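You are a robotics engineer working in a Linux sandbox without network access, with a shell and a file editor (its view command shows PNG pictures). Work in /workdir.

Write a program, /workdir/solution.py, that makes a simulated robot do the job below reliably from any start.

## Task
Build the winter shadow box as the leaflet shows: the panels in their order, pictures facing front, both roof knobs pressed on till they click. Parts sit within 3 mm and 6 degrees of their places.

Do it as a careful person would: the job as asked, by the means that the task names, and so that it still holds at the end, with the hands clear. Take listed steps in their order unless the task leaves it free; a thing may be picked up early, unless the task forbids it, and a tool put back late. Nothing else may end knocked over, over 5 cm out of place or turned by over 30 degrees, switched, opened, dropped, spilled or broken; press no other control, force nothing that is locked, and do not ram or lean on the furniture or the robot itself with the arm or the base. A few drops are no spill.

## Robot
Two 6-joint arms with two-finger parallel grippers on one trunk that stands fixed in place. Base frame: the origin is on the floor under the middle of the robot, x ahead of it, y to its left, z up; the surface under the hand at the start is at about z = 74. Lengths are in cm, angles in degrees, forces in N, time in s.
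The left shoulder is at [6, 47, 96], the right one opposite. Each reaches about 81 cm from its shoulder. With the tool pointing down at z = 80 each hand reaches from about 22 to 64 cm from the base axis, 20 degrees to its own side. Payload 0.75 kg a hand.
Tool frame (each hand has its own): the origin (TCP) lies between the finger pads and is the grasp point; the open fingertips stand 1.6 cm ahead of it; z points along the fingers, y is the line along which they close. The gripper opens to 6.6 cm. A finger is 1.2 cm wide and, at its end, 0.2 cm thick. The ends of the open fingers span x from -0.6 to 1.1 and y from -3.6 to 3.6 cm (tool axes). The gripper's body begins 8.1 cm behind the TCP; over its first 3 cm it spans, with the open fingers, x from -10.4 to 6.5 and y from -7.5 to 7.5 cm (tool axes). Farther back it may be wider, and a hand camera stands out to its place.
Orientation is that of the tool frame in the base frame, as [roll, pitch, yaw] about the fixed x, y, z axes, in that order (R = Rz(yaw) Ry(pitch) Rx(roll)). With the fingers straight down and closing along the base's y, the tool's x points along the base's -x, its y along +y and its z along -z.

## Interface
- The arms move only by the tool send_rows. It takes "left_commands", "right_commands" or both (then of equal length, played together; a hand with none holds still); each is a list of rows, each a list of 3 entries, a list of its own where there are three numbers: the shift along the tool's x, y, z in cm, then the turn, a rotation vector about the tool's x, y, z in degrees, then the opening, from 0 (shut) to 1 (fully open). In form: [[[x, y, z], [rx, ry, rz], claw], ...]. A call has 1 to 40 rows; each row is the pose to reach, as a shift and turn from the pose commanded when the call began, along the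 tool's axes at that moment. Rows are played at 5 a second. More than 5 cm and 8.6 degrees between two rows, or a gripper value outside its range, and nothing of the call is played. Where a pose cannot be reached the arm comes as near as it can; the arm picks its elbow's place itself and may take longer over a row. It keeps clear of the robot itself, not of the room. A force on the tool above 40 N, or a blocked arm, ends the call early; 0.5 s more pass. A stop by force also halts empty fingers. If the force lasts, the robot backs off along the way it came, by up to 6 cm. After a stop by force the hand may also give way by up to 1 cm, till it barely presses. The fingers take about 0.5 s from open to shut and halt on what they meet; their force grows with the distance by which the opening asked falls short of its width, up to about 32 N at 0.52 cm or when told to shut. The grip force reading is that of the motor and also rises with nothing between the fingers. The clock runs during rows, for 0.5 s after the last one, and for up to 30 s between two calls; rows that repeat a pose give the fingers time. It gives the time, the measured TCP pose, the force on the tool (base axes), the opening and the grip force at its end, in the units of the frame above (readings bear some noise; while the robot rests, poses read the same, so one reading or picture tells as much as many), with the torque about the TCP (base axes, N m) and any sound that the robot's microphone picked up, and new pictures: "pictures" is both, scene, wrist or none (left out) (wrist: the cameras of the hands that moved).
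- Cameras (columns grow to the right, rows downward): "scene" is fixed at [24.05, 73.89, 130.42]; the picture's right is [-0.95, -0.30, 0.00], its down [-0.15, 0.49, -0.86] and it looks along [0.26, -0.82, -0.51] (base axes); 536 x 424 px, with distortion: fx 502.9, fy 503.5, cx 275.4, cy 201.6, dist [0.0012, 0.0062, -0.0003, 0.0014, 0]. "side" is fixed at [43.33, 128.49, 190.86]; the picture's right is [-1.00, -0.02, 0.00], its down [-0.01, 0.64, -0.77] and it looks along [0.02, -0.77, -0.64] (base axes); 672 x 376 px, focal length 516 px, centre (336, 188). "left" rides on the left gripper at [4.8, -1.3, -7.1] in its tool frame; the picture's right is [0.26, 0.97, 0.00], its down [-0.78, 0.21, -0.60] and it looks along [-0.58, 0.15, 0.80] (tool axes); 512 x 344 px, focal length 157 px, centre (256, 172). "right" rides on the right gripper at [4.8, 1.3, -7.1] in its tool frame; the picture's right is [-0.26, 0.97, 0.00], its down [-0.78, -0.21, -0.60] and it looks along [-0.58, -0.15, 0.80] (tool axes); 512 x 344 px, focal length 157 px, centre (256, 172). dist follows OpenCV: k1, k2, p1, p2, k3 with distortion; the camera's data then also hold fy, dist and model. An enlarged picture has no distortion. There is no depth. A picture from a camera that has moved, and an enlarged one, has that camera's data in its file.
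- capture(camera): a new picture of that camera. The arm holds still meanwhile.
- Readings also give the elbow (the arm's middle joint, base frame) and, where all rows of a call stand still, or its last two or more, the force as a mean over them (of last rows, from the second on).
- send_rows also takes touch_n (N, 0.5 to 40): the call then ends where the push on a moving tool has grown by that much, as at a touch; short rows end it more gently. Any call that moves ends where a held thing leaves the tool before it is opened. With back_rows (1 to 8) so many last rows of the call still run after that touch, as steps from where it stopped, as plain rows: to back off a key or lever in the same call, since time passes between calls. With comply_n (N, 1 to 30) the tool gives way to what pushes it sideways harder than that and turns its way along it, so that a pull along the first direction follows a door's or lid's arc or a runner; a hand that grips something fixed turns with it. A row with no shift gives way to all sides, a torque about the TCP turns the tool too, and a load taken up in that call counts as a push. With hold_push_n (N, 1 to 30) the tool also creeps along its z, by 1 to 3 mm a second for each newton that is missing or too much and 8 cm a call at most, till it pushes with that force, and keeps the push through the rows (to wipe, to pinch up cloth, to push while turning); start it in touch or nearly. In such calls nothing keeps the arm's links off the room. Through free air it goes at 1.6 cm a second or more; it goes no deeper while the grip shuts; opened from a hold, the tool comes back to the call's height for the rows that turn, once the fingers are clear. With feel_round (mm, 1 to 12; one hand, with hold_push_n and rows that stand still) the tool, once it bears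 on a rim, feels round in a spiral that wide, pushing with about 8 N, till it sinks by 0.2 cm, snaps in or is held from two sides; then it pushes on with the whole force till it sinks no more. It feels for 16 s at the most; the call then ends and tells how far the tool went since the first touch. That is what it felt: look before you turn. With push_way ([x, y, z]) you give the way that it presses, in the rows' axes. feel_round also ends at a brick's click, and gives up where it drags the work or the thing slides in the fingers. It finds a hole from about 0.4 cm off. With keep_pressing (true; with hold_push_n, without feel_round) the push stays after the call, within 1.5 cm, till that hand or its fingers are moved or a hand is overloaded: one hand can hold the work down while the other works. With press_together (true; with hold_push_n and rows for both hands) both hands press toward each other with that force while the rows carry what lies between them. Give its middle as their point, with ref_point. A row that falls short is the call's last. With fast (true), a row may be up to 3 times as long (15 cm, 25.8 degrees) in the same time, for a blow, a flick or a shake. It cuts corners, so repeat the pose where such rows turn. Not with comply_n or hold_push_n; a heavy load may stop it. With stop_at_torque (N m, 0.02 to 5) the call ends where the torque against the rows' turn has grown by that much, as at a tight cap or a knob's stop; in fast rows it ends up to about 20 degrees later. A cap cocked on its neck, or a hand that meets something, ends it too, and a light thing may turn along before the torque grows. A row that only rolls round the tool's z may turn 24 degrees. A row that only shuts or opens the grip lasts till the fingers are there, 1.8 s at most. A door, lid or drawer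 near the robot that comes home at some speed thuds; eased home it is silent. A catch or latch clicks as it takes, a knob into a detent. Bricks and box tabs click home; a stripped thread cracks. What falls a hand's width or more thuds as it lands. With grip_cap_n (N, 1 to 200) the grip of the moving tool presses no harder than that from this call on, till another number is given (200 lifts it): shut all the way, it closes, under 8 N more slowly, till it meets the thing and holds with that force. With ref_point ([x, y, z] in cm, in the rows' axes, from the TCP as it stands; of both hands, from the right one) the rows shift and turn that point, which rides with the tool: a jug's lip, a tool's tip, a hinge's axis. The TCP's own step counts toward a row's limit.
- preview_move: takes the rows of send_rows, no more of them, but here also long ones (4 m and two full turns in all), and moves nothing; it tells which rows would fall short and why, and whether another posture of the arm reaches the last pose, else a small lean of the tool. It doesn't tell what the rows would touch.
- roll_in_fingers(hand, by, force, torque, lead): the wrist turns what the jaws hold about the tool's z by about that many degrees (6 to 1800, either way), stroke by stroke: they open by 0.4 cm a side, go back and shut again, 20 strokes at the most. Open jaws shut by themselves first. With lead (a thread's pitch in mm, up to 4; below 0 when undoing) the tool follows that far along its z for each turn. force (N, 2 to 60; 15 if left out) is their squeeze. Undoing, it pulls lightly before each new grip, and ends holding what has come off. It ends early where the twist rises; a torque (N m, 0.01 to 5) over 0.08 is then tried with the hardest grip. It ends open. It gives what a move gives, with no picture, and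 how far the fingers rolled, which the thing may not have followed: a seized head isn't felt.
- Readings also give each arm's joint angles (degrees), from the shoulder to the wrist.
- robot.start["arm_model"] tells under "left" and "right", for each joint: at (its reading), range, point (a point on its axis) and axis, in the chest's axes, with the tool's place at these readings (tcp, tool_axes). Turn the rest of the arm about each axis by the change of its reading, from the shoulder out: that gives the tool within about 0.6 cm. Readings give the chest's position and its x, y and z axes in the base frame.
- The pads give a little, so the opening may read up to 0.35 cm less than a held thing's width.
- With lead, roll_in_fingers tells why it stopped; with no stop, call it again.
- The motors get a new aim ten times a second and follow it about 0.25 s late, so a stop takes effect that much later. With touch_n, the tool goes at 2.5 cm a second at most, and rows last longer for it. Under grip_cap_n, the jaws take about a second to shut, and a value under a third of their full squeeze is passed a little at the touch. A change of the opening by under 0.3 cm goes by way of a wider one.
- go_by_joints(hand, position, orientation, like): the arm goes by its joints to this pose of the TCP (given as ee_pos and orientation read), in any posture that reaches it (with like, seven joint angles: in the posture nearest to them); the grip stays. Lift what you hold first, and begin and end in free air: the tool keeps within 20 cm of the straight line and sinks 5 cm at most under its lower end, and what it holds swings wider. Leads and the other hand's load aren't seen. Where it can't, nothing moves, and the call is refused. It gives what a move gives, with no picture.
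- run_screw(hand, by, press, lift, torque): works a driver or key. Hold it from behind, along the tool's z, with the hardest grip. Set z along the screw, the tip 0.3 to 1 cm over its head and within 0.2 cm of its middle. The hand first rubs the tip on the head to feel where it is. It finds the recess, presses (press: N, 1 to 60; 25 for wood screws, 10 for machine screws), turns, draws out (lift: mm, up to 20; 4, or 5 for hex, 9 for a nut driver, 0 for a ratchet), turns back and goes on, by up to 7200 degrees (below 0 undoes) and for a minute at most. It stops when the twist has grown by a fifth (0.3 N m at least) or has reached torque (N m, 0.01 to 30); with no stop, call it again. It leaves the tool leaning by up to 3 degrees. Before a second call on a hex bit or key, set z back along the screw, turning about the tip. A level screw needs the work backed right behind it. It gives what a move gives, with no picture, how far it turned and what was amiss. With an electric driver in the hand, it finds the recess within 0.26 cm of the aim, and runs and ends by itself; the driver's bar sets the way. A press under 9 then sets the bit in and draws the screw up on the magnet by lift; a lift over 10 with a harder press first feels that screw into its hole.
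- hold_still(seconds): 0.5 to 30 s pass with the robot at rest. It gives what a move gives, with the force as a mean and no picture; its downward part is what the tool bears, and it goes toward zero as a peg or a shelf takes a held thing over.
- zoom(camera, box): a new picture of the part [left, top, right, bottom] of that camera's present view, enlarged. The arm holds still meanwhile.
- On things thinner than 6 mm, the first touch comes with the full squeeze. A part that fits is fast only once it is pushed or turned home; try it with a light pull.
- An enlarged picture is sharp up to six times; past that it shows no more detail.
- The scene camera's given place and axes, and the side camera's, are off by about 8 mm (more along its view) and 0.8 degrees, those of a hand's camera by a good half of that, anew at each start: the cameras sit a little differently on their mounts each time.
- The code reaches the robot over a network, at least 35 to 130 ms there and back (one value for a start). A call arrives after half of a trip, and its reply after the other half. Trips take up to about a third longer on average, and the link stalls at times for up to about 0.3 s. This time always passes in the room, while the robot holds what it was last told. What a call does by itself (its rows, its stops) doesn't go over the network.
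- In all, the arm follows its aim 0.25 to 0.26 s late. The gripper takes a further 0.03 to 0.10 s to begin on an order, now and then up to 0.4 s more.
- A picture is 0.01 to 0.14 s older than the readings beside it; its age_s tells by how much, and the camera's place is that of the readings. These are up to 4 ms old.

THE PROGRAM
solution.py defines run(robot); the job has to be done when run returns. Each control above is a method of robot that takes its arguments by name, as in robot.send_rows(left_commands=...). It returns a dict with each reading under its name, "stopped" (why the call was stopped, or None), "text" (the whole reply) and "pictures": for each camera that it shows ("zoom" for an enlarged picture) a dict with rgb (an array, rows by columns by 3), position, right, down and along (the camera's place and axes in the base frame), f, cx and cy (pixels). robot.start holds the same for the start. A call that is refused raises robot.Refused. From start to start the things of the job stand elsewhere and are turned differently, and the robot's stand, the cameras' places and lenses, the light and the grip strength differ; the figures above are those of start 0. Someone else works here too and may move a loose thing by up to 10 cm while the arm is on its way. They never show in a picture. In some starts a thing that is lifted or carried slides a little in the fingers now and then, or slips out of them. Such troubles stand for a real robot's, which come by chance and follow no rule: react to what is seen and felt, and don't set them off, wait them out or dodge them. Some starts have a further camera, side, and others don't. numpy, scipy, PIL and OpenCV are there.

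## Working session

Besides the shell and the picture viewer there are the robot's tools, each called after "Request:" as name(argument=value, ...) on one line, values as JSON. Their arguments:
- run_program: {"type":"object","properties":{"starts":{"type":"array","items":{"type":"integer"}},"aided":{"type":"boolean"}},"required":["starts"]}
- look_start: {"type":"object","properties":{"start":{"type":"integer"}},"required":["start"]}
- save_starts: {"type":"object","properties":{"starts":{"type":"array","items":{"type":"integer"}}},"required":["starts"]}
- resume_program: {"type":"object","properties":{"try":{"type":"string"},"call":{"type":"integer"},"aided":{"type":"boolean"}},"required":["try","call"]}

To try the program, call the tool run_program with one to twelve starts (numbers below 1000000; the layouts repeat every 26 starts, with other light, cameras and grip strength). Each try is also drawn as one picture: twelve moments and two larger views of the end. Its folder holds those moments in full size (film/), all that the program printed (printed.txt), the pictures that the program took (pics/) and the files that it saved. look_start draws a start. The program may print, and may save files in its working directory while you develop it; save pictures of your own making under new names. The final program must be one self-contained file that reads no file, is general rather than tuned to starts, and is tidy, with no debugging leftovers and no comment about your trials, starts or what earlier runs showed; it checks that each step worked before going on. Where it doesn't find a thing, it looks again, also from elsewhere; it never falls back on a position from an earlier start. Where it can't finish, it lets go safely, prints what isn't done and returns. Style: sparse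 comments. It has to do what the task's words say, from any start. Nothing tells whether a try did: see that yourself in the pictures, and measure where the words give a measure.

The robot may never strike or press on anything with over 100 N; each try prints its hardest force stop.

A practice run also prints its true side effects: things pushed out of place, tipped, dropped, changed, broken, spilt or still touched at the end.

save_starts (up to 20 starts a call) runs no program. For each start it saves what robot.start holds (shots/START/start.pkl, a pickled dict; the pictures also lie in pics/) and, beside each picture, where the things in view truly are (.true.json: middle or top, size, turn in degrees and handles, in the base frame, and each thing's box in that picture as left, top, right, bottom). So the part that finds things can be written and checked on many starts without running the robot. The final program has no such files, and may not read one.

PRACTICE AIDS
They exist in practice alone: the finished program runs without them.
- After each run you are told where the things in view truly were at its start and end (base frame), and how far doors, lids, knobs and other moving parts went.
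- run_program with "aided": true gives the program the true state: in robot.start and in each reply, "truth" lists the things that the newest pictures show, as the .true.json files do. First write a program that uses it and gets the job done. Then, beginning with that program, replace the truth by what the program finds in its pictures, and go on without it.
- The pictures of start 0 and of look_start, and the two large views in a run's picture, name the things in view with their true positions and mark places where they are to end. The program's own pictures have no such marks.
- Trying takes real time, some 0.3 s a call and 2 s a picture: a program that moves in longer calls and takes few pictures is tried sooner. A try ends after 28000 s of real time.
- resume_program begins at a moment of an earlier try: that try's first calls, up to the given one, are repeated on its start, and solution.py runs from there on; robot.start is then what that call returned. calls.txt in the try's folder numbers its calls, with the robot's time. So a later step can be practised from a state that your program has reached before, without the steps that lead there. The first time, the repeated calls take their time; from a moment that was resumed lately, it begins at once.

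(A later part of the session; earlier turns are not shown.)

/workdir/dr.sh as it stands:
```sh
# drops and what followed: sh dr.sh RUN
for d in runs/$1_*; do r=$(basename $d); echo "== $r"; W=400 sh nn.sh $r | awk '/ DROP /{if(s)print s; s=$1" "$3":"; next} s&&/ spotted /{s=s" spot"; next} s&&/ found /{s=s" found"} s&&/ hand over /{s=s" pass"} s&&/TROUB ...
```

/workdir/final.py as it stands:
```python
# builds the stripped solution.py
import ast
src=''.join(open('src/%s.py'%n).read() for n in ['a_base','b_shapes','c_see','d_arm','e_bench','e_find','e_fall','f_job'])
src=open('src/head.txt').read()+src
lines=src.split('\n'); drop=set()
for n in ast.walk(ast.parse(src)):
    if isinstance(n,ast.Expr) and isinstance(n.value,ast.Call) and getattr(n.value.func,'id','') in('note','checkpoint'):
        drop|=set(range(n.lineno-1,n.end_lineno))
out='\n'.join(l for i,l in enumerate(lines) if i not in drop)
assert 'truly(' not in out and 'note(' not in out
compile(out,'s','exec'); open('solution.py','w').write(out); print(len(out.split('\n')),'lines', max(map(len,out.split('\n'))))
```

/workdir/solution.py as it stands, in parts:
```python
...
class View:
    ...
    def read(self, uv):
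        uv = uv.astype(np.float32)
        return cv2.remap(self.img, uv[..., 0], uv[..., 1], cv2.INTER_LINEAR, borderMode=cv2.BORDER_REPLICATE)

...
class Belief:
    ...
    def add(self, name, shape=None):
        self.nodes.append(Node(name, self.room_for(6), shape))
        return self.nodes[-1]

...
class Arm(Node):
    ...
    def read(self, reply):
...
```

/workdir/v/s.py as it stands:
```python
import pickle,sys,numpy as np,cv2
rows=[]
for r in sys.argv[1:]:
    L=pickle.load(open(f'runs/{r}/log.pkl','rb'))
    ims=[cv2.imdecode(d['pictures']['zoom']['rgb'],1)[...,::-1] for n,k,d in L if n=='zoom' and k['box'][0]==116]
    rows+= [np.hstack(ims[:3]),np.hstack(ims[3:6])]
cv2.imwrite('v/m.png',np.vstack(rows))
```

```bash
cd /workdir && python3 final.py && sed -n 1,300p solution.py
```

```text
2067 lines 160
"""Builds the winter shadow box.

Edge models of the kit and of the fingers are fitted to the hand cameras' pictures; one joint estimate holds
the things' poses together with the arms' and cameras' errors. The frame is brought to where both arms reach it,
and each part is put in by one hand while the other hand's camera watches.
"""
import contextlib
import functools
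import itertools
import math

import cv2
import numpy as np
from scipy import ndimage, optimize, spatial
from scipy.spatial.transform import Rotation

X, Y, Z = np.eye(3)
SIDE = {"left": 1, "right": -1}


def unit(v):
    v = np.asarray(v, float)
    return v / (np.linalg.norm(v, axis=-1, keepdims=True) + 1e-12)


def rot(axis, deg):
    return cv2.Rodrigues(unit(axis) * math.radians(deg))[0]


def rotvec(R):
    return Rotation.from_matrix(R).as_rotvec()


def pose(p=(0, 0, 0), R=None):
    T = np.eye(4)
    T[:3, 3] = p
    if R is not None:
        T[:3, :3] = R
    return T


def inv(T):
    return pose(-T[:3, :3].T @ T[:3, 3], T[:3, :3].T)


def apply(T, pts):
    return np.asarray(pts, float) @ T[:3, :3].T + T[:3, 3]


def step(v):
    """The pose made of a shift v[:3] and a rotation vector v[3:]."""
    return pose(v[:3], cv2.Rodrigues(np.asarray(v[3:], float))[0])


def twist(T):
    return np.r_[T[:3, 3], rotvec(T[:3, :3])]


def shifted(T, d):
    return pose(T[:3, 3] + np.asarray(d, float), T[:3, :3])


def apart(A, B):
    """Distance (cm) and angle (degrees) between two poses."""
    v = twist(inv(A) @ B)
    return np.linalg.norm(v[:3]), math.degrees(np.linalg.norm(v[3:]))


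def between(A, B, s):
    return A @ step(s * twist(inv(A) @ B))


def yaw_of(T):
    return math.degrees(math.atan2(T[1, 0], T[0, 0]))


def wrap(deg):
    return (deg + 180) % 360 - 180


# ---------------------------------------------------------------- shapes (cm)

STEP, OUTLINE, GAP, LINE = range(4)

# ln(red / green), ln(blue / green), the tolerance of each, and the range of brightness
COLOURS = {
    "wood": (0.21, -0.38, 0.16, 0.16, 25, 300), "brass": (0.22, -0.75, 0.3, 0.5, 25, 300), "mat": (0.0, 0.01, 0.16, 0.16, 10, 190),
    "finger": (0.05, -0.05, 0.4, 0.4, 0, 105), "wax": (0.05, -0.09, 0.13, 0.15, 70, 300), "flame": (0.3, -0.75, 0.22, 0.28, 55, 300),
    "knob": (0.85, -0.08, 0.2, 0.42, 20, 300), "sky": (-0.28, 0.45, 0.14, 0.14, 10, 190), "mountain": (0.26, 0.36, 0.13, 0.18, 10, 210),
    "tower": (-0.5, -0.06, 0.14, 0.14, 10, 210), "cottage": (0.85, -0.02, 0.2, 0.2, 10, 210), "fir": (-0.33, -0.33, 0.14, 0.14, 10, 190),
    "snowman": (0.05, -0.08, 0.12, 0.12, 70, 300), "arch": (0.24, -0.72, 0.13, 0.13, 30, 300),
}
PAINTS, PALETTE = list(COLOURS), np.array(list(COLOURS.values()), np.float32)
PANELS = ["sky", "mountain", "tower", "cottage", "fir", "snowman", "arch"]
TAWNY, PALE = np.isin(PAINTS, ("wood", "brass")), np.isin(PAINTS, ("wax", "snowman"))


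def likeness(rgb, paint):
    """From 0 to 1: how well colours agree with a paint, in any light."""
    r0, b0, dr, db, low, high = np.moveaxis(PALETTE[paint], -1, 0)
    log = np.log(rgb + 4)
    r, b, grey = log[..., 0] - log[..., 1], log[..., 2] - log[..., 1], rgb.mean(-1)
    vivid = np.clip((r * r0 + b * b0) / (r0 * r0 + b0 * b0), 0.65, 1.5)
    miss = ((r - vivid * r0) / dr) ** 2 + ((b - vivid * b0) / db) ** 2
    return np.clip(np.minimum(grey - low, high - grey) / 30 + 1, 0, 1) / (1 + miss * miss)


class Shape:
    """A thing's edges, to be matched in pictures, and its convex solids."""

    def __init__(self, convex=False, blur=0.03):
        self.edges, self.solids, self.corners = [], [], []
        self.convex, self.blur = convex, blur

    def edge(self, a, b, n1, n2, paint, kind=STEP, out=None):
        out = np.add(n1, n2) if out is None else out
        self.edges.append(np.r_[a, b, n1, n2, out, PAINTS.index(paint), kind])

    def solid(self, lo, hi):
        self.hull([(x, y, z) for x in (lo[0], hi[0]) for y in (lo[1], hi[1]) for z in (lo[2], hi[2])])

    def hull(self, pts):
        """A solid from eight corners, ordered as those of a box."""
        pts, planes = np.array(pts, float), []
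        for i, j, k in ((0, 1, 2), (4, 5, 6), (0, 1, 4), (2, 3, 6), (0, 2, 4), (1, 3, 5)):
            n = unit(np.cross(pts[j] - pts[i], pts[k] - pts[i]))
            n *= np.sign(n @ (pts[i] - pts.mean(0)))
            planes.append(np.r_[n, -(pts @ n).max()])
        self.solids.append(planes)
        self.corners.append(pts)

    def column(self, r, height):
        for a in np.arange(4) * 45:
            self.hull(np.array([(x, y, z) for x in (-r, r) for y in (-0.4 * r, 0.4 * r) for z in (0, height)]) @ rot(Z, a))

    def box(self, lo, hi, paint, radius=0.0, foot=True, kind=STEP):
        lo, hi, E = np.minimum(lo, hi), np.maximum(lo, hi), np.eye(3)
        self.solid(lo + 0.3 * radius, hi - 0.3 * radius)
        mid, half = (lo + hi) / 2, (hi - lo) / 2 - radius
        turns = np.radians(np.linspace(0, 90, 4 if radius else 2))
        for i, j, k in ((0, 1, 2), (1, 2, 0), (2, 0, 1)):
            for u in (E[j], -E[j]):
                for v in (E[k], -E[k]):
                    if not foot and (u + v)[2] < 0:
                        continue
                    fan = [u * math.cos(t) + v * math.sin(t) for t in turns]
                    for n1, n2 in zip(fan, fan[1:]):
                        c = mid + half * (u + v) + radius * unit(n1 + n2)
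                        self.edge(c - half * E[i], c + half * E[i], n1, n2, paint, OUTLINE if radius else kind)

    def lathe(self, x, y, profile, paint, n=32):
        """An upright round body from its (radius, height) profile, foot first."""
        def at(a, r, z):
            return np.array([x + r * math.cos(a), y + r * math.sin(a), z])

        d = np.diff(profile, axis=0)
        slopes = [(0, -1)] + [tuple(unit((dz, -dr))) for dr, dz in d] + [(0, 1)]
        h = math.pi / n
        for a in np.arange(n) * 2 * h:
            for i, (r, z) in enumerate(profile):
                n1, n2 = (at(a, *s) - (x, y, 0) for s in slopes[i:i + 2])
                self.edge(at(a - h, r, z), at(a + h, r, z), n1, n2, paint, OUTLINE)
                if i + 1 < len(profile):
                    n1, n2 = (at(a + s, *slopes[i + 1]) - (x, y, 0) for s in (-h, h))
                    self.edge(at(a, r, z), at(a, *profile[i + 1]), n1, n2, paint, OUTLINE)

    def circle(self, x, y, z, r, paint, kind, inward=False, n=32):
        for a in np.arange(n) * 2 * math.pi / n:
            u, t = np.array([math.cos(a), math.sin(a), 0]), np.array([-math.sin(a), math.cos(a), 0])
            c, out = np.array([x, y, z]) + r * u, -u if inward else u
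            e = t * r * math.pi / n
            self.edge(c - e, c + e, Z, Z if kind == GAP else out, paint, kind, out)

    def done(self):
        self.edges = np.array(self.edges).reshape(-1, 17)
        self.solids, self.corners = np.array(self.solids), np.array(self.corners)
        self.skin = np.concatenate([skin(c) for c in self.corners])
        lo, hi = self.skin.min(0), self.skin.max(0)
        self.middle, self.size, self.paint = (lo + hi) / 2, np.linalg.norm(hi - lo) / 2, int(self.edges[0, 15])
        return self


def skin(corners, spacing=0.8):
    """Points all over a solid given by its eight corners."""
    counts = [int(np.linalg.norm(corners[i] - corners[0]) / spacing) + 2 for i in (4, 2, 1)]
    u = np.stack(np.meshgrid(*(np.linspace(0, 1, n) for n in counts)), -1).reshape(-1, 3)
    u = u[((u == 0) | (u == 1)).any(1)]
    w = np.stack([1 - u, u], -1)
    return np.einsum("na,nb,nc,abcd->nd", w[:, 0], w[:, 1], w[:, 2], corners.reshape(2, 2, 2, 3))


def domed(r, z0, z1, rim):
    t = np.radians(np.linspace(0, 90, 5))
    return [(r, z0)] + list(zip(r - rim + rim * np.cos(t), z1 - rim + rim * np.sin(t)))


# The frame's y runs from its front to its back; every thing's z starts at its underside.
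FLOOR, WALL_TOP, RING_TOP, PEG_TOP, MAT_TOP = 1.8, 11.9, 2.28, 13.52, 0.6
GROOVES = -2.6 + 1.8 * np.arange(3, -4, -1)
RINGS, PEGS = [(-4, 6.5), (4, 6.5)], [(-7.1, -2.6), (7.1, -2.6)]
SLOTS = [(-17.2, y) for y in (-10, -3, 4, 11)] + [(17.2, y) for y in (-3, 4, 11)]
ROOF_THICK, HANDLE_TOP, KNOB_TOP, PANEL_TOP = 0.45, 2.29, 1.95, 10.0


def frame_shape():
    s, top, slit, flare = Shape(), WALL_TOP, 0.165, 0.465
    s.box((-8, -9.2, 0.18), (8, 9.2, FLOOR), "wood", 0.19)
    for k in (1, -1):
        rib, wall, n = 5.9 * k, 6.5 * k, -k * X
        s.box((wall, -9, FLOOR), (7.7 * k, 3.8, top), "wood", foot=False)
        s.edges = [e for e in s.edges if not np.allclose((e[0], e[3]), wall)]
        s.solid((rib, -8.9, FLOOR), (wall, 3.7, top - 0.5))
        for y in GROOVES:
            for d in (1, -1):
                slope = unit(Z - d * Y)
                s.edge((rib, y + d * slit, FLOOR), (rib, y + d * slit, top - 0.5), n, n, "wood", GAP, -d * Y)
                s.edge((rib, y + d * flare, top), (wall, y + d * flare, top), Z, slope, "wood")
                s.edge((rib, y + d * slit, top - 0.5), (rib, y + d * flare, top), n, slope, "wood")
            s.edge((wall, y - flare, top), (wall, y + flare, top), Z, n, "wood")
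        for y0, y1 in zip(GROOVES[1:], GROOVES):
            s.edge((rib, y0 + flare, top), (rib, y1 - flare, top), Z, n, "wood")
        for x, facing in ((rib, n), (7.7 * k, -n)):
            s.edge((x, -9, FLOOR), (x, 3.8, FLOOR), facing, facing, "wood", STEP, -Z)
        for y, facing in ((-9, -Y), (3.8, Y)):
            s.edge((rib, y, FLOOR), (rib, y, top - 0.5), n, facing, "wood")
    for x, y in PEGS:
        s.lathe(x, y, [(0.3, top), (0.3, PEG_TOP - 0.2), (0.17, PEG_TOP)], "wood", 16)
        s.circle(x, y, PEG_TOP, 0.17, "wood", STEP, n=8)
        s.solid((x - 0.2, y - 0.2, top), (x + 0.2, y + 0.2, PEG_TOP - 0.1))
    for x, y in RINGS:
        s.circle(x, y, RING_TOP, 2.26, "brass", STEP)
        s.circle(x, y, RING_TOP, 1.91, "brass", STEP, True)
    return s.done()


def board_shape():
    s = Shape()
    s.box((-38.5, -15, -MAT_TOP), (38.5, 15, 0), "mat", kind=OUTLINE)
    s.solids, s.corners = [], []
    for x, y in SLOTS:
        for d in (1, -1):
            s.box((x - RAIL[0], y + d * RAIL[1], 0), (x + RAIL[0], y + d * RAIL[2], RAIL[3]), "wood", 0.1, foot=False)
    for x in np.arange(-37.5, 38):
        s.edge((x, -14, 0), (x, 14, 0), Z, Z, "mat", LINE, X)
    for y in range(-14, 15):
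        s.edge((-37.5, y, 0), (37.5, y, 0), Z, Z, "mat", LINE, Y)
    return s.done()


RAIL = (5, 0.22, 1.02, 1.6)


def panel_shape(paint):
    s = Shape(convex=True)
    s.box((-6.4, -0.15, 0), (6.4, 0.15, PANEL_TOP), paint, kind=OUTLINE)
    return s.done()


def roof_shape():
    s = Shape()
    s.box((-8, -6.6, 0), (8, 6.6, ROOF_THICK), "wood")
    s.box((-2.8, -0.75, ROOF_THICK), (2.8, 0.75, HANDLE_TOP), "wood", 0.3, foot=False)
    for x, _ in PEGS:
        s.circle(x, 0, ROOF_THICK, 0.37, "wood", GAP, True, 16)
    return s.done()


def light_shape():
    s = Shape(convex=True)
    s.lathe(0, 0, [(1.85, 0), (1.85, 1.66)], "wax")
    s.lathe(0, 0, [(0.36, 1.96), (0.43, 2.36), (0.39, 2.76), (0.23, 3.26), (0.08, 3.56)], "flame", 12)
    s.column(1.85, 1.66)
    s.solid((-0.3, -0.3, 1.66), (0.3, 0.3, 3.6))
    return s.done()


def knob_shape():
    s = Shape(convex=True)
    s.lathe(0, 0, domed(0.9, 0, KNOB_TOP, 0.6), "knob")
    s.column(0.9, KNOB_TOP - 0.1)
    return s.done()


@functools.lru_cache(None)
def gripper_shape(gap, side):
    s = Shape(blur=0.2)
    sections = [(1.6, -0.1, 0.9, 0, 0.25), (-2.4, -1.55, 1.9, 0.3, 1.95), (-4.6, -2.4, 3.1, 0.45, 2.55), (-8.1, -2.7, 2.6, 0.55, 2.7)]
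    for k in (1, -1):
        for pair in zip(sections, sections[1:]):
            s.hull([(p[i], k * (gap / 2 + p[j]), p[0]) for i in (1, 2) for j in (3, 4) for p in pair])
        tip, heel, back = (np.array([x, k * (gap / 2 + y), 1.6]) for x, y in ((0.9, 0), (-0.07, 0), (0.9, 0.23)))
        s.edge(back, back + 2.2 * np.array([0.21, 0.434 * k, -1]), X, -X, "finger", OUTLINE, X + k * Y + Z)
        s.edge(tip, heel, X, -X, "finger", OUTLINE, 0.3 * Z - k * Y)
        s.edge(heel, heel + 4 * np.array([-0.362, 0.1 * k, -1]), X, -X, "finger", OUTLINE, -k * Y)
    s.solid((-2.5, -7.6, -10.4), (2.5, 7.6, -8.1))
    s.solid((2.5, -1.3 * side - 1.3, -9.8), (6.8, -1.3 * side + 1.3, -7.2))
    s.solid((-11, -2.3, -15.2), (-3, 2.3, -10.7))
    s.solid((-3.7, -3.3, -23), (3.3, 3.3, -10.4))
    return s.done()
```

```bash
cd /workdir && cat src/c_see.py
```

```text
# ---------------------------------------------------------------- pictures

def hidden(pts, solids):
    """Which points lie behind one of the solids; both are given in the camera's frame."""
    if not len(solids) or not len(pts):
        return np.zeros(len(pts), bool)
    flat = solids.reshape(-1, 4).astype(np.float32)
    rate = (flat[:, :3] @ pts.T.astype(np.float32)).reshape(-1, 6, len(pts))
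    rate[rate == 0] = 1e-9
    t = -flat[:, 3].reshape(-1, 6, 1) / rate
    enter = np.where(rate < 0, t, -np.inf).max(1)
    leave = np.where(rate > 0, t, np.inf).min(1)
    return ((enter < leave) & (enter < 0.998) & (leave > 0)).any(0)


def planes_in(T, solids, grow=0.0):
    n = solids[..., :3] @ T[:3, :3].T
    return np.concatenate([n, (solids[..., 3] - n @ T[:3, 3] - grow)[..., None]], -1)


def outline(shape, T, view, spacing, margin):
    """Points on the edges that face the camera; T is the shape's pose in the camera's frame."""
    e = shape.edges
    to_eye = inv(T)[:3, 3] - (e[:, 0:3] + e[:, 3:6]) / 2
    d1, d2 = (to_eye * e[:, 6:9]).sum(1), (to_eye * e[:, 9:12]).sum(1)
    rim = (d1 > 0) != (d2 > 0)
    keep = np.flatnonzero(np.where(e[:, 16] == OUTLINE, rim, (d1 > 0) | (d2 > 0)))
    a, b = apply(T, e[keep, 0:3]), apply(T, e[keep, 3:6])
    pieces = np.ceil(np.linalg.norm(b - a, axis=1) / 1.5).astype(int)
    i = np.repeat(np.arange(len(a)), pieces)
    d = (b - a)[i] / pieces[i, None]
    a = a[i] + d * (np.arange(len(i)) - (np.cumsum(pieces) - pieces)[i])[:, None]
    ok = (a[:, 2] > 2) & (a[:, 2] + d[:, 2] > 2)
    a, d, k = a[ok], d[ok], keep[i][ok]
    ua, ub = view.project(a), view.project(a + d)
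    ok = view.inside((ua + ub) / 2, margin + 60)
    a, d, k, run = a[ok], d[ok], k[ok], (ub - ua)[ok]
    length = np.linalg.norm(run, axis=1) + 1e-9
    ends = np.cumsum(length * np.where(e[k, 16] == LINE, 0.3, 1))
    s = np.arange(spacing / 2, ends[-1] if len(ends) else 0, spacing)
    i = np.searchsorted(ends, s)
    pts = a[i] + d[i] * (1 - (ends[i] - s) / np.diff(ends, prepend=0)[i])[:, None]
    uv, k = view.project(pts), k[i]
    normal = run[i][:, ::-1] * (1, -1) / length[i, None]
    outward = view.project(pts + 0.01 * e[k, 12:15] @ T[:3, :3].T) - uv
    normal *= np.where((outward * normal).sum(1) < 0, -1, 1)[:, None]
    kind = np.where(rim[k] & (e[k, 16] == STEP), OUTLINE, e[k, 16]).astype(int)
    found = {"pts": pts, "uv": uv, "normal": normal, "paint": e[k, 15].astype(int), "kind": kind, "edge": k}
    return chosen(found, view.inside(uv, margin))


def chosen(samples, ok):
    return {k: v[ok] for k, v in samples.items()}


def thinned(samples, most):
    count = len(samples["uv"])
    return chosen(samples, np.unique(np.linspace(0, count - 1, min(most, count)).round().astype(int)))


class View:
    """One picture, with the camera node that took it."""

    def __init__(self, pic, camera):
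        self.camera, self.rgb, self.f = camera, pic["rgb"], pic["f"]
        self.c = np.array([pic["cx"], pic["cy"]]) - 0.5
        if pic.get("dist") is not None:
            K = np.array([[self.f, 0, self.c[0]], [0, self.f, self.c[1]], [0, 0, 1]])
            lens = K.copy()
            lens[1, 1] = pic.get("fy", self.f)
            self.rgb = cv2.undistort(self.rgb, lens, np.array(pic["dist"], float), None, K)
        self.img = self.rgb.astype(np.float32)
        self.size = np.array(self.rgb.shape[1::-1])
        self.levels, self.hands = {}, {}

    def project(self, pts):
        return self.f * pts[..., :2] / pts[..., 2:] + self.c

    def rays(self, uv):
        uv = (np.asarray(uv, float) - self.c) / self.f
        return np.concatenate([uv, np.ones(uv.shape[:-1] + (1,))], -1)

    def inside(self, uv, margin=0):
        return ((uv > -margin) & (uv < self.size - 1 + margin)).all(-1)

    def read(self, uv):
        uv = uv.astype(np.float32)
        return cv2.remap(self.img, uv[..., 0], uv[..., 1], cv2.INTER_LINEAR, borderMode=cv2.BORDER_REPLICATE)

    def peaks(self, S, reach):
        """Offsets and strengths of the picture's edges along each sample's normal, and the contrast to be had there."""
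        s = np.arange(-reach - 4, reach + 5)
        line = S["uv"][:, None] + S["normal"][:, None] * s[None, :, None]
        along = (S["normal"][:, ::-1] * (1, -1))[:, None]
        C = sum(self.read(line + a * along) for a in (-1.5, 0, 1.5)) / 3
        D, grey = ndimage.gaussian_filter1d(C, 0.8, axis=1, order=1), C.mean(2)
        level = ndimage.uniform_filter1d(grey, 5, axis=1)
        ridge = np.maximum(3 * (ndimage.gaussian_filter1d(grey, 0.9, axis=1) - ndimage.gaussian_filter1d(grey, 2, axis=1)), 0)
        kind = S["kind"][:, None]
        g = np.select([kind == GAP, kind == LINE], [np.maximum(-D.mean(2), 0), ridge / 3], np.linalg.norm(D, axis=2) / 1.73)
        a, b, c = g[:, 3:-5], g[:, 4:-4], g[:, 5:-3]
        top = (b >= a) & (b > c)
        offset = s[4:-4] + np.where(top, (a - c) / (2 * (a - 2 * b + c) - 1e-9), 0)
        q = (b / (level[:, 4:-4] + 15)) ** 2
        strength = top * q / (q + np.where(kind == GAP, 0.04, 0.018) ** 2)
        paint = S["paint"][:, None]
        inner, outer = likeness(C[:, 2:-6], paint), likeness(C[:, 6:-2], paint)
        darker = np.clip(8 * (grey[:, 6:-2] - grey[:, 2:-6]) / (level[:, 4:-4] + 15), -1, 1)
        alike = outer * np.where(PALE[paint], 1 - np.maximum(-darker, 0), 1)
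        contrast = np.where((kind == OUTLINE) & ~TAWNY[paint], 1 - 0.6 * alike, 1)
        return offset, strength * inner * contrast, contrast[:, reach]

    def maps(self, level):
        """Edge strength by direction, and likeness to each paint, in a picture shrunk by 2**level."""
        if level not in self.levels:
            k = 2 ** level
            small = cv2.resize(self.img, None, fx=1 / k, fy=1 / k, interpolation=cv2.INTER_AREA)
            soft = cv2.GaussianBlur(small, (0, 0), 0.6)
            gx, gy = (cv2.Sobel(soft, cv2.CV_32F, *d, ksize=3) / 8 for d in ((1, 0), (0, 1)))
            light = cv2.blur(soft.mean(2), (3, 3)) + 15
            xx, xy, yy = ((a * b).mean(2) / light ** 2 for a, b in ((gx, gx), (gx, gy), (gy, gy)))
            power, angle = (xx + yy) / (xx + yy + 0.045 ** 2), 0.5 * np.arctan2(2 * xy, xx - yy)
            edges = []
            for a in np.arange(8) * math.pi / 8:
                e = cv2.GaussianBlur(power * np.cos(angle - a) ** 8, (0, 0), 0.9)
                edges.append(e - 0.8 * cv2.GaussianBlur(e, (0, 0), 5))
            paints = [cv2.GaussianBlur(cv2.dilate(likeness(small, p).astype(np.float32), np.ones((3, 3))), (0, 0), 0.7)
                      for p in range(len(PAINTS))]
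            self.levels[level] = [np.pad(np.array(m, np.float32), ((0, 0), (1, 1), (1, 1))) for m in (edges, paints)]
        return self.levels[level]

    def rough_score(self, uv, normal, paint, level):
        """How well sample places (guesses x samples x 2) lie on edges of their paint."""
        edges, paints = self.maps(level)
        h, w = edges.shape[1:]
        at = (uv + 0.5) / 2 ** level + 1
        cell = np.clip(at[..., 1], 0, h - 1).astype(np.int32) * w + np.clip(at[..., 0], 0, w - 1).astype(np.int32)
        way = np.round(np.arctan2(normal[..., 1], normal[..., 0]) * 8 / math.pi).astype(np.int32) % 8
        return edges.ravel()[way * (h * w) + cell] * paints.ravel()[paint * (h * w) + cell]


# ---------------------------------------------------------------- where things are

def adjoint(T):
    R, t = T[:3, :3], T[:3, 3]
    return np.block([[R, np.cross(t, R.T).T], [np.zeros((3, 3)), R]])


def spread(cm, deg):
    return np.r_[np.broadcast_to(cm, 3), np.radians(np.broadcast_to(deg, 3))]


class Node:
    """A pose relative to a parent; its uncertainty is a block of the belief's covariance."""

    def __init__(self, name, cols, shape=None):
        self.name, self.cols, self.shape = name, cols, shape
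        self.T, self.parent, self.known = np.eye(4), None, False
        self.basis, self.buried, self.fallen, self.need = np.eye(6), 0.0, False, 0.4

    def local(self, delta=None):
        return self.T if delta is None else self.T @ step(self.basis @ delta[self.cols])

    def world(self, delta=None):
        return self.parent.world(delta) @ self.local(delta) if self.parent else self.local(delta)

    def chain(self):
        return [self] + (self.parent.chain() if self.parent else [])

    def commit(self, delta):
        self.T = self.local(delta)


class Belief:
    """Poses of hands, cameras and things with one joint covariance, kept up from pictures."""

    def __init__(self):
        self.nodes, self.P = [], np.zeros((0, 0))
        self.rng = np.random.default_rng(0)

    def room_for(self, n):
        self.P = np.pad(self.P, (0, n))
        return np.arange(len(self.P) - n, len(self.P))

    def add(self, name, shape=None):
        self.nodes.append(Node(name, self.room_for(6), shape))
        return self.nodes[-1]

    def put(self, node, T, sigma, parent=None):
        """Set a node anew; T is relative to the parent."""
        node.T, node.parent, node.known = T, parent, True
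        self.P[node.cols], self.P[:, node.cols] = 0, 0
        self.loosen(node, sigma)

    def loosen(self, node, sigma):
        """Add doubt to a node's pose, in its own axes."""
        self.P[node.cols, node.cols] += np.square(sigma)

    def shake(self, nodes, sigma, about):
        """Add doubt that is common to some nodes, in the axes of a pose."""
        G = np.vstack([adjoint(inv(n.world()) @ about) * sigma for n in nodes])
        cols = np.concatenate([n.cols for n in nodes])
        self.P[np.ix_(cols, cols)] += G @ G.T

    def motion(self, node, other, delta=None, frame=None):
        """How the state moves node relative to other, as a twist in the given frame (other's own)."""
        if frame is None:
            frame = other.world(delta)
        B, back = np.zeros((6, len(self.P))), inv(frame)
        for sign, end in ((1, node), (-1, other)):
            for n in end.chain() if end else []:
                B[:, n.cols] += sign * adjoint(back @ n.world(delta)) @ n.basis
        return B

    def accept(self, fit):
        root = fit["root"]
        self.P = self.P - root @ (np.eye(root.shape[1]) - np.linalg.inv(fit["H"])) @ root.T
        for n in self.nodes:
            n.commit(root @ fit["z"])

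    def blocks(self, view, delta=None, margin=0):
        """The solids of each thing that may show in a picture, in the camera's frame."""
        back, blocks = inv(view.camera.world(delta)), {}
        for n in (n for n in self.nodes if n.shape and n.known):
            T = back @ n.world(delta)
            c = apply(T, n.shape.corners)
            uv = view.project(np.concatenate([c[..., :2], np.maximum(c[..., 2:], 0.01)], -1))
            seen = (c[..., 2].max(1) > 1) & (uv.max(1) > -margin - 5).all(1) & (uv.min(1) < view.size + margin + 5).all(1)
            planes = planes_in(T, n.shape.solids[seen])
            blocks[n] = planes[planes[..., 3].max(1, initial=0) > 1.2]
        return {**blocks, **view.hands}

    def colours(self, view, pts, without=None):
        """The picture's colours at those of the points that are in sight."""
        pts = apply(inv(view.camera.world()), pts)
        pts = pts[(pts[:, 2] > 5) & view.inside(view.project(pts))]
        pts = pts[~hidden(pts, np.concatenate([p for n, p in self.blocks(view).items() if n is not without]))]
        return view.read(view.project(pts)[None])[0] if len(pts) else np.zeros((0, 3))

    def samples(self, view, things, delta, spacing=5, margin=-5, lines=True):
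        back, blocks, parts = inv(view.camera.world(delta)), self.blocks(view, delta, margin), []
        for i, n in enumerate(things):
            S = outline(n.shape, back @ n.world(delta), view, spacing, margin)
            if not lines:
                S = chosen(S, S["kind"] != LINE)
            if n.buried:
                S = chosen(S, apply(inv(back @ n.world(delta)), S["pts"])[:, 2] > n.buried)
            solids = [p - (0, 0, 0, -0.04 if m is n else m.shape.blur) for m, p in blocks.items() if m is not n or not n.shape.convex]
            S["thing"] = np.full(len(S["uv"]), i)
            parts.append(chosen(S, ~hidden(S["pts"], np.concatenate(solids))))
        return {k: np.concatenate([p[k] for p in parts]) for k in parts[0]}

    def flow(self, view, things, delta, S, root):
        """Each sample's motion in the picture (samples x 2 x state), for the whitened state."""
        P = S["pts"]
        J = np.zeros((len(P), 2, root.shape[1]))
        g = np.concatenate([np.broadcast_to(np.eye(2), (len(P), 2, 2)), -P[:, :2, None] / P[:, 2:, None]], 2) * (view.f / P[:, 2:, None])
        g = np.concatenate([g, np.cross(P[:, None], g)], 2)
        for i, n in enumerate(things):
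            J[S["thing"] == i] = g[S["thing"] == i] @ (self.motion(n, view.camera, delta) @ root)
        return J

    def guesses(self, view, things, root):
        """A few states under which the things lie roughly on the picture's edges."""
        zero = np.zeros(root.shape[1])
        S = self.samples(view, things, None, 3, 30, lines=False)
        if len(S["uv"]) < 10:
            return [zero]
        S = thinned(S, 350)
        J = self.flow(view, things, None, S, root).reshape(-1, len(zero))
        _, size, axes = np.linalg.svd(J / math.sqrt(len(S["uv"])), full_matrices=False)
        if size[0] < 1.5:
            return [zero]
        k = min(9, max(1, (size > 0.5).sum()))
        size, axes = size[:k], axes[:k]
        J, uv = (J @ axes.T).T.astype(np.float32), S["uv"].astype(np.float32)
        top = int(np.clip(math.ceil(math.log2(size[0] / 9)), 0, 3))
        z = self.rng.normal(size=(4000 if size[0] > 5 else 1000, k)) * 1.25
        z[0] = 0
        for level in [top] + list(range(top, -1, -1)) + [0]:
            z = z.astype(np.float32)
            score = view.rough_score(uv + (z @ J).reshape(len(z), -1, 2), S["normal"], S["paint"], level)
            score = score.mean(1) - 0.0008 * (z * z).sum(1)
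            order, best = np.argsort(-score)[:400], []
            while len(order) and len(best) < 16:
                best.append(z[order[0]])
                order = order[np.linalg.norm((z[order] - best[-1]) * size, axis=1) > 2 * 2 ** level + 1]
            best = np.array(best)
            jitter = self.rng.normal(size=(len(best), 120, k)) * np.minimum(1.3 * 2 ** level / size, 0.8)
            jitter *= np.linspace(0, 1.3, 120)[:, None]
            z = (best[:, None] + jitter).reshape(-1, k)
        return [zero] + list(best[:5] @ axes)

    def refine(self, view, things, root, z, rounds):
        for sigma, lines in rounds:
            S = self.samples(view, things, root @ z, lines=lines)
            if len(S["uv"]) < 8:
                return None
            J = np.einsum("na,nak->nk", S["normal"], self.flow(view, things, root @ z, S, root))
            offset, strength, contrast = view.peaks(S, int(2 * sigma + 2.5))
            noise = 0.5 ** 2 + (0.02 * view.f / S["pts"][:, 2]) ** 2
            start, rows = z, np.arange(len(J))
            for _ in range(3):
                miss = offset - (J @ (z - start))[:, None]
                fit = strength * np.exp(-0.5 * (miss / sigma) ** 2)
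                pick = fit.argmax(1)
                fit, miss = fit[rows, pick], miss[rows, pick]
                total = np.bincount(S["thing"], fit, len(things))
                w = fit / noise * np.minimum(0.4, 80 / (total + 1))[S["thing"]]
                H = np.eye(len(z)) + J.T @ (J * w[:, None])
                z = z + np.linalg.solve(H, J.T @ (w * miss) - z)
        solid = S["kind"] != LINE
        count, found, best = (np.bincount(S["thing"], w * solid, len(things)) for w in (1.0, fit, 0.25 + 0.75 * contrast))
        return {"z": z, "H": H, "root": root, "count": count, "share": found / np.maximum(best, 1), "S": S, "fit": fit,
                "merit": (fit - 0.3)[solid].sum() + (fit - 0.15)[~solid].sum() - z @ z}

    def fit(self, view, things):
        """The state that best lays the things' edges on those of a picture."""
        value, vector = np.linalg.eigh(self.P)
        root = vector[:, value > 1e-11] * np.sqrt(value[value > 1e-11])
        moving = np.concatenate([self.motion(n, view.camera) @ root for n in things])
        _, size, axes = np.linalg.svd(moving, full_matrices=False)
        root = root @ axes[size > 1e-7].T
        rounds = ((3.5, False), (2, False), (1.5, True), (1.2, True))
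        fits = [f for f in (self.refine(view, things, root, z, rounds) for z in self.guesses(view, things, root)) if f]
        best = max(fits, key=lambda f: f["merit"], default=None)
        return best and self.refine(view, things, root, best["z"], ((1.5, True), (1.2, True)))

    def match(self, view, things):
        """Take in what a picture shows of the things; tells which were seen and which are not where believed."""
        missed = []
        while things:
            best = self.fit(view, things)
            if not best:
                break
            shown = best["count"] >= 10
            wrong = shown & (best["share"] < [n.need for n in things])
            if wrong.any():
                worst = np.where(wrong, best["share"], 1).argmin()
                missed.append(things[worst])
                things = things[:worst] + things[worst + 1:]
                continue
            self.accept(best)
            return {n: share for n, share, ok in zip(things, best["share"], shown) if ok}, missed
        return {}, missed
```

```bash
cd /workdir && cat src/e_find.py
```

```text
# ---------------------------------------------------------------- finding things

# Camera places, and the points of the table seen from there, for the left arm; the right arm's are mirrored.
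OUTLOOKS = [((36, 22, 122), (50, 22)), ((36, 18, 121), (54, 0)), ((36, 22, 122), (36, 12)), ((36, 22, 122), (66, 22)),
            ((44, 42, 116), (58, 38)), ((44, 42, 116), (38, 38)), ((30, 14, 117), (26, 8)), ((34, 34, 117), (28, 32)),
            ((35, 6, 112), (62, 0)), ((35, 6, 112), (40, 0))]
IN_SLOT = spread((0.12, 0.04, 0.02), (2.5, 0.1, 0.3))


class Finder(Bench):

    def __init__(self, robot):
        super().__init__(robot)
        self.votes, self.counts = np.zeros((len(SLOTS), len(PANELS))), np.zeros(len(SLOTS))

    def candidates(self, view, thing, yaws, level, part):
        """The places on the ground at which a thing, with that part of it in view, best fits a picture's edges."""
        back, pitch = inv(view.camera.world()), 0.3 * 2 ** level
        solids = np.concatenate([p for n, p in self.belief.blocks(view).items() if thing not in n.chain()])
        pixels = np.moveaxis(np.mgrid[2:view.size[0]:4, 2:view.size[1]:4], 0, -1)
        clear = np.pad(~hidden(200 * view.rays(pixels.reshape(-1, 2)), solids).reshape(pixels.shape[:2]), 1)
        spots = np.moveaxis(np.mgrid[18:73 if thing is self.frame else 80:pitch, -70:60:pitch, 0:1], 0, -1).reshape(-1, 3)
        spots[:, 2] = self.ground(spots) if thing is not self.board else self.table.T[2, 3] + MAT_TOP
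        P = apply(back, spots)
        near = (P[:, 2] > 5) & view.inside(view.project(P), 200 if thing is self.board else 0)
        spots, found = spots[near], []
        cells = np.floor(spots[:, :2] / 15) @ (100, 1)
        for group in (spots[cells == c] for c in np.unique(cells)):
            mid = group.mean(0)
            for yaw in yaws:
                T = back @ pose(mid, rot(Z, yaw))
                S = outline(thing.shape, T, view, 2 ** level + 1, 300)
                S = thinned(chosen(S, S["kind"] != LINE), 60 * (level + 1))
                if not thing.shape.convex:
                    S = chosen(S, ~hidden(S["pts"], planes_in(T, thing.shape.solids, -0.04)))
                uv = view.project(S["pts"] + ((group - mid) @ back[:3, :3].T)[:, None])
                shown = clear[tuple(np.moveaxis(np.clip(uv // 4 + 1, 0, np.subtract(clear.shape, 1)).astype(int), -1, 0))]
                score = (view.rough_score(uv, S["normal"], S["paint"], level) * shown).sum(1) / (shown.sum(1) + 0.2 * shown.shape[1] + 1)
                score[shown.sum(1) < part * shown.shape[1]] = 0
                found += [(score[i], *group[i, :2], yaw) for i in np.argsort(-score)[:25] if score[i] > 0.02]
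        best = []
        for score, x, y, yaw in sorted(found, reverse=True):
            if len(best) < 6 and all(math.hypot(x - u, y - v) > 3 * pitch or abs(wrap(yaw - w)) > 20 for u, v, w in best):
                best.append((x, y, yaw))
                note("    cand", thing.name, round(score, 3), np.array(best[-1]))
        return best

    def locate(self, view, thing):
        """Search a picture for a thing; tells whether it is there."""
        yaws, level, part, need, merit = {self.board: (range(-120, -59, 3), 3, 0.3, 0.55, 80), self.frame: (range(0, 360, 8), 2, 0.75, 0.65, 80),
                                          self.roof: (range(0, 180, 5), 1, 0.75, 0.68, 20)}.get(thing, ([0], 0, 0.8, 0.62, 2.5))

        def suppose(x, y, yaw):
            if thing is self.board:
                self.belief.put(thing, pose((x, y, MAT_TOP), rot(Z, yaw)), spread((2, 2, 0), (0, 0, 2.5)), self.table)
            else:
                self.lay(thing, x, y, yaw, 0.3 * 2 ** level + 0.2, 4 * (len(yaws) > 1))

        before, fits = thing.known and (*thing.world()[:2, 3], yaw_of(thing.world())), []
        for place in self.candidates(view, thing, yaws, level, part) + [before] * (thing is self.board and thing.known):
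            suppose(*place)
            fit = self.belief.fit(view, [thing])
            note("    fit", thing.name, np.array(place), fit and (fit["count"], fit["share"], round(fit["merit"], 1)))
            if fit and fit["merit"] > merit and fit["share"][0] > need:
                # The fitted place by the unchanged camera, lest the arm be blamed for a rough guess.
                delta = fit["root"] @ fit["z"]
                T = view.camera.world() @ inv(view.camera.world(delta)) @ thing.world(delta)
                fits.append((fit["merit"], (*T[:2, 3], yaw_of(T))))
        if fits and thing is self.frame:
            # The walls look alike from both ends; the picture must tell on which the rings lie.
            x, y, yaw = max(fits)[1]
            other = (*apply(pose((x, y, 0), rot(Z, yaw)), (0, 2 * PEGS[0][1], 0))[:2], yaw + 180)
            suppose(*other)
            fits = [max(fits), ((self.belief.fit(view, [thing]) or {"merit": 0})["merit"], other)]
            note("    ends", fits)
            fits *= int(abs(fits[0][0] - fits[1][0]) > 20)
        if fits:
            suppose(*max(fits)[1])
            self.belief.match(view, [thing])
            self.sought.remove(thing)
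            note("found", thing.name, truly(self, thing))
        elif before:
            suppose(*before)
        else:
            thing.known = False
        return bool(fits)

    def sort_panels(self, view):
        """Tell by their colours which panel stands in which slot."""
        rim = np.array([(x, 0, z) for x in np.linspace(-5.7, 5.7, 20) for z in np.linspace(2, 9.3, 13) if abs(x) > 5.5 or z > 9])
        for panel, slot in zip(self.panels, SLOTS):
            self.belief.put(panel, pose((*slot, 0)), IN_SLOT, self.board)
        for i, panel in enumerate(self.panels):
            colours = self.belief.colours(view, apply(panel.world(), rim), panel)
            self.votes[i] += [likeness(colours, PAINTS.index(name)).sum() for name in PANELS]
            self.counts[i] += len(colours)
        shares = self.votes / np.maximum(self.counts, 1)[:, None]
        slots, names = optimize.linear_sum_assignment(shares, maximize=True)
        note("slots", self.counts, names, shares[slots, names], np.sort(shares, 1)[:, -2])
        if self.counts.min() >= 25 and shares[slots, names].min() > 0.25:
            for i, j in zip(slots, names):
                self.belief.put(self.panels[j], pose((*SLOTS[i], 0)), IN_SLOT, self.board)
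                self.sought.remove(self.panels[j])

    def scan(self, view):
        """Search a picture for all that is sought."""
        if self.board in self.sought and not self.locate(view, self.board):
            return
        self.study(view)
        self.sought += [n for n in self.missed if n in self.lights + self.knobs + [self.roof] and n.parent is self.table]
        if set(self.panels) <= set(self.sought):
            self.sort_panels(view)
        for thing in list(self.sought):
            if thing not in self.panels + [self.board] and (thing is not self.roof or self.frame not in self.sought):
                self.locate(view, thing)

    def find(self, *things):
        """Look from one place after another until the things are found."""
        self.sought += [n for n in things if n not in self.sought]
        outlooks = [(arm, np.multiply(eye, (1, arm.side, 1)), np.array([x, y * arm.side, self.table.T[2, 3]]))
                    for eye, (x, y) in OUTLOOKS for arm in self.arms if not arm.held]
        if things[0].known:
            last = things[0].world()[:3, 3]
            outlooks += [(arm, np.array([min(last[0], 44), last[1] + 9 * arm.side, 112]), last) for arm in self.arms if not arm.held]
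            outlooks.sort(key=lambda o: np.linalg.norm((o[2] - last) * (1, 0.4, 0)) - 0.05 * o[0].side * last[1])
        for arm, eye, at in outlooks + outlooks[:6]:
            try:
                if abs(eye[1]) < 15 or arm.side * self.other(arm).T[1, 3] > -15:
                    self.aside(self.other(arm))
                arm.grip = 1.0
                self.travel(arm, self.viewpoint(at, eye, -X))
            except Trouble:
                continue
            self.scan(self.view(arm))
            if not set(things) & set(self.sought):
                return
        raise Trouble("the %s is not to be found" % next(n.name for n in things if n in self.sought))

    def survey(self):
        """Find everything, then look again from lower down to learn how the arms truly stand."""
        for arm in self.arms:
            self.calibrate(arm)
        try:
            self.find(*self.things)
        except Trouble:
            if {self.board, self.frame, *self.panels} & set(self.sought):
                raise
        for arm in self.arms:
            self.aside(self.other(arm))
            y = np.clip(self.board.T[1, 3], -6, 6)
            for at, eye, up in (((52, y + 14 * arm.side, 77), (34, 26 * arm.side, 108), -X), ((52, y + 8 * arm.side, 77), (40, 30 * arm.side, 106), Z)):
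                with contextlib.suppress(Trouble):
                    self.travel(arm, self.viewpoint(at, eye, up))
                    self.look(arm)

    def sight(self, arm, thing):
        """Look at a thing from close by; one that is not there is sought anew."""
        for doubt in (0.3, 1.2):
            if thing.fallen:
                self.belief.shake([thing], spread(0.7 * doubt, 7 * doubt), thing.world() @ pose(thing.shape.middle))
            elif thing.parent is self.table:
                self.belief.loosen(thing, spread((doubt, doubt, 0), (0, 0, 4 * doubt)))
            elif thing.parent is self.board:
                self.belief.loosen(thing, IN_SLOT)
                self.jolt(0.8 * (doubt > 1))
            elif thing.parent in self.arms:
                self.slide(thing.parent, 2 * doubt)
            if thing in self.look(arm, corners_of(thing), 2 + 2 * doubt):
                return
        if thing.parent is self.board:
            self.sought += [self.board] * (self.board not in self.sought)
        elif thing.parent is self.table or thing not in self.panels:
            self.sought.append(thing)
        raise Trouble("the %s is not where it was" % thing.name)
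```

```bash
cd /workdir && for r in 010 011 012 013 014 015 016 017 019 024 025; do n=$(ls -d runs/${r}_* 2>/dev/null | wc -l); echo "run $r: $n starts; $(grep -l -E 'slipped|heard.*thud|leaves the tool|left the tool' runs/${r}_*/notes.txt 2>/dev/null | tr '\n' ' ')"; done; grep -h -E "slipped|thud|left the" runs/01[0-79]_*/notes.txt | cut -c1-200 | head -20
python3 - <<'E'
import ast,re
s=open('/workdir/solution.py').read(); t=ast.parse(s)
names=set()
for n in ast.walk(t):
    if isinstance(n,(ast.FunctionDef,ast.ClassDef)): names.add(n.name)
    if isinstance(n,ast.Name) and isinstance(n.ctx,ast.Store): names.add(n.id)
    if isinstance(n,ast.Attribute) and isinstance(n.ctx,ast.Store): names.add(n.attr)
    if isinstance(n,ast.arg): names.add(n.arg)
for k in sorted(names):
    if len(re.findall(r'\b%s\b'%re.escape(k),s))<2: print('once',k)
# per function unused locals
for f in ast.walk(t):
    if isinstance(f,ast.FunctionDef):
        st={n.id for n in ast.walk(f) if isinstance(n,ast.Name) and isinstance(n.ctx,ast.Store)}|{a.arg for a in f.args.args}
        ld={n.id for n in ast.walk(f) if isinstance(n,ast.Name) and isinstance(n.ctx,ast.Load)}
        u=st-ld-{'_','self'}
        if u: print(f.name,u)
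at_s={n.attr for n in ast.walk(t) if isinstance(n,ast.Attribute) and isinstance(n.ctx,ast.Store)}
at_l={n.attr for n in ast.walk(t) if isinstance(n,ast.Attribute) and isinstance(n.ctx,ast.Load)}
print('attrs never read',at_s-at_l)
for k in re.findall(r'"(\w+)":',s):
    if s.count('"%s"'%k)<2: print('key',k,end='; ')
E
```

```text
run 010: 3 starts; 
run 011: 8 starts; runs/011_start22/notes.txt runs/011_start3/notes.txt runs/011_start8/notes.txt 
run 012: 4 starts; runs/012_start3/notes.txt 
run 013: 8 starts; 
run 014: 8 starts; 
run 015: 12 starts; 
run 016: 12 starts; runs/016_start67/notes.txt 
run 017: 12 starts; runs/017_start116/notes.txt 
run 019: 12 starts; 
run 024: 12 starts; 
run 025: 12 starts; 
[421 737s] SOUND heard thud
[173 342s] STOP stopped in row 5 (left hand): the held thing left the tool; the commanded pose is now the measured one
[173 342s] TROUBLE the tower panel has slipped from the fingers
[176 328s] STOP stopped in row 9 (left hand): the held thing left the tool; the commanded pose is now the measured one
[176 328s] lift stopped in row 9 (left hand): the held thing left the tool; the commanded pose is now the measured one [ 0.5 -0.1 -0.3] 0.0
[177 329s] TROUBLE the tower panel has slipped from the fingers
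[161 319s] STOP stopped in row 9 (right hand): the held thing left the tool; the commanded pose is now the measured one
[161 319s] TROUBLE cottage the cottage panel has slipped from the fingers
[214 439s] STOP stopped in row 6 (left hand): the held thing left the tool; the commanded pose is now the measured one
[96 220s] STOP stopped in row 27 (left hand): the held thing left the tool; the commanded pose is now the measured one
[96 220s] TROUBLE the tea light has slipped from the fingers
[472 878s] STOP stopped in row 26 (right hand): the held thing left the tool; the commanded pose is now the measured one
[472 878s] SOUND heard thud
[472 878s] TROUBLE the roof has slipped from the fingers
attrs never read {'reply'}
key left; key edge; key S; key fit; key _commands; 
```

```bash
cd /workdir && sh dr.sh 023 | cut -c1-220; cat src/x_drop.py src/x_exp4.py
```

```text
== 023_start119
103 tea: spot found [cannot be reached] [cannot be reached] [cannot be reached] [cannot be reached] FAILED
163 mountain: spot [have missed the mounta] spot [have missed the mounta] spot [have missed the mounta] spot pass placed
429 snowman: spot pass placed
539 roof: spot placed
598 knob: spot placed
656 knob: found placed
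== 023_start127
61 tea: spot placed
122 tea: spot placed
431 roof: spot placed
== 023_start135
67 tea: spot [cannot be gripped as p] placed
146 tea: spot [cannot be gripped as p] placed
292 tower: spot pass placed
430 snowman: spot pass placed
500 arch: spot pass placed
606 knob: found placed
== 023_start145
58 tea: spot [cannot be reached] [cannot be reached] [cannot be reached] [cannot be reached] FAILED
== 023_start146
124 tea: spot [cannot be reached] [cannot be reached] [cannot be reached] [cannot be reached] FAILED
== 023_start153
159 sky: spot [cannot be reached] [cannot be reached] [cannot be reached] [cannot be reached] FAILED
334 snowman: spot pass placed
447 roof: spot placed
== 023_start208
69 tea: spot placed
121 tea: spot placed
181 sky: spot placed [is not where it was] [is not where it was] [is not where it was] [is not where it was] FAILED
== 023_start209
84 tea: spot [cannot be gripped as p] placed
185 sky: spot pass [arm cannot reach] spot [do not get round the s] [is not where it was] FAILED
== 023_start210
134 sky: spot placed
287 fir: spot pass [free way for the right] [free way for the right] [free way for the right] [free way for the right] FAILED
== 023_start211
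67 tea: spot placed
165 sky: spot [cannot be reached] [cannot be reached] [cannot be reached] [cannot be reached] FAILED
394 roof: spot placed
== 023_start212
129 tea: spot [arm cannot reach] [cannot be reached] [cannot be reached] [cannot be reached] FAILED
333 mountain: spot [does not enter its gro] [does not enter its gro] [does not slide down it] [does not enter its gro] FAILED
== 023_start214
97 tea: spot placed
189 sky: spot [do not get round the s] [cannot be gripped as p] found [cannot be reached] [cannot be reached] FAILED
398 arch: spot placed
450 roof: spot placed
510 knob: spot placed
570 knob: found [does not go down into ] [cannot be reached] [cannot be reached] [cannot be reached] FAILED

# dev only: lets go of a held thing on its way, to see how it falls
_drop = {'armed': set(), 'open': False}
_rng = np.random.default_rng()
_play = Arm.play
def _play2(self, path, **k):
    if self.held in _drop['armed'] and len(path) > 9 and not k:
        _drop['armed'].discard(self.held)
        n = int(_rng.integers(4, min(len(path), 36) + 1)); send = self.robot.send_rows
        def opened(**kw):
            rows = kw[self.name + '_commands']
            for r in rows[-2:]: r[2] = min(1.0, self.gap / 6.6 + 0.15)
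            return send(**kw)
        self.robot.send_rows = opened
        _play(self, path[:n], hold=0, learn=False)
        del self.robot.send_rows
        self.fingers(0); self.gap = 0.0
        note('DROP', self.held.name, n, len(path), self.held.world()[:3, 3])
        return 'dropped'
    return _play(self, path, **k)
Arm.play = _play2

# dev only: the whole job, with some things let go on their way; goes on after a failed step if the frame is clear
def run(robot):
    job = Job(robot)
    _drop['armed'] = {t for t in job.things[2:] if _rng.random() < (0.35 if t in job.panels and 'snow' not in t.name else 0.55)}
    fails = 0
    for step in job.steps():
        checkpoint(job); note('STEP', step[0])
        if _st['call'] > 800: break
        try: job.persist(*step[1:])
        except Trouble as t:
            print('FAILED', step[0], t); note('FAILED', step[0], t); job.finish(); fails += 1
            thing = step[2] if len(step) > 2 else None
            if thing is None or fails > 1 or thing in job.sought or np.linalg.norm((thing.world() - job.frame.world())[:2, 3]) < 15: break
    job.finish()
```

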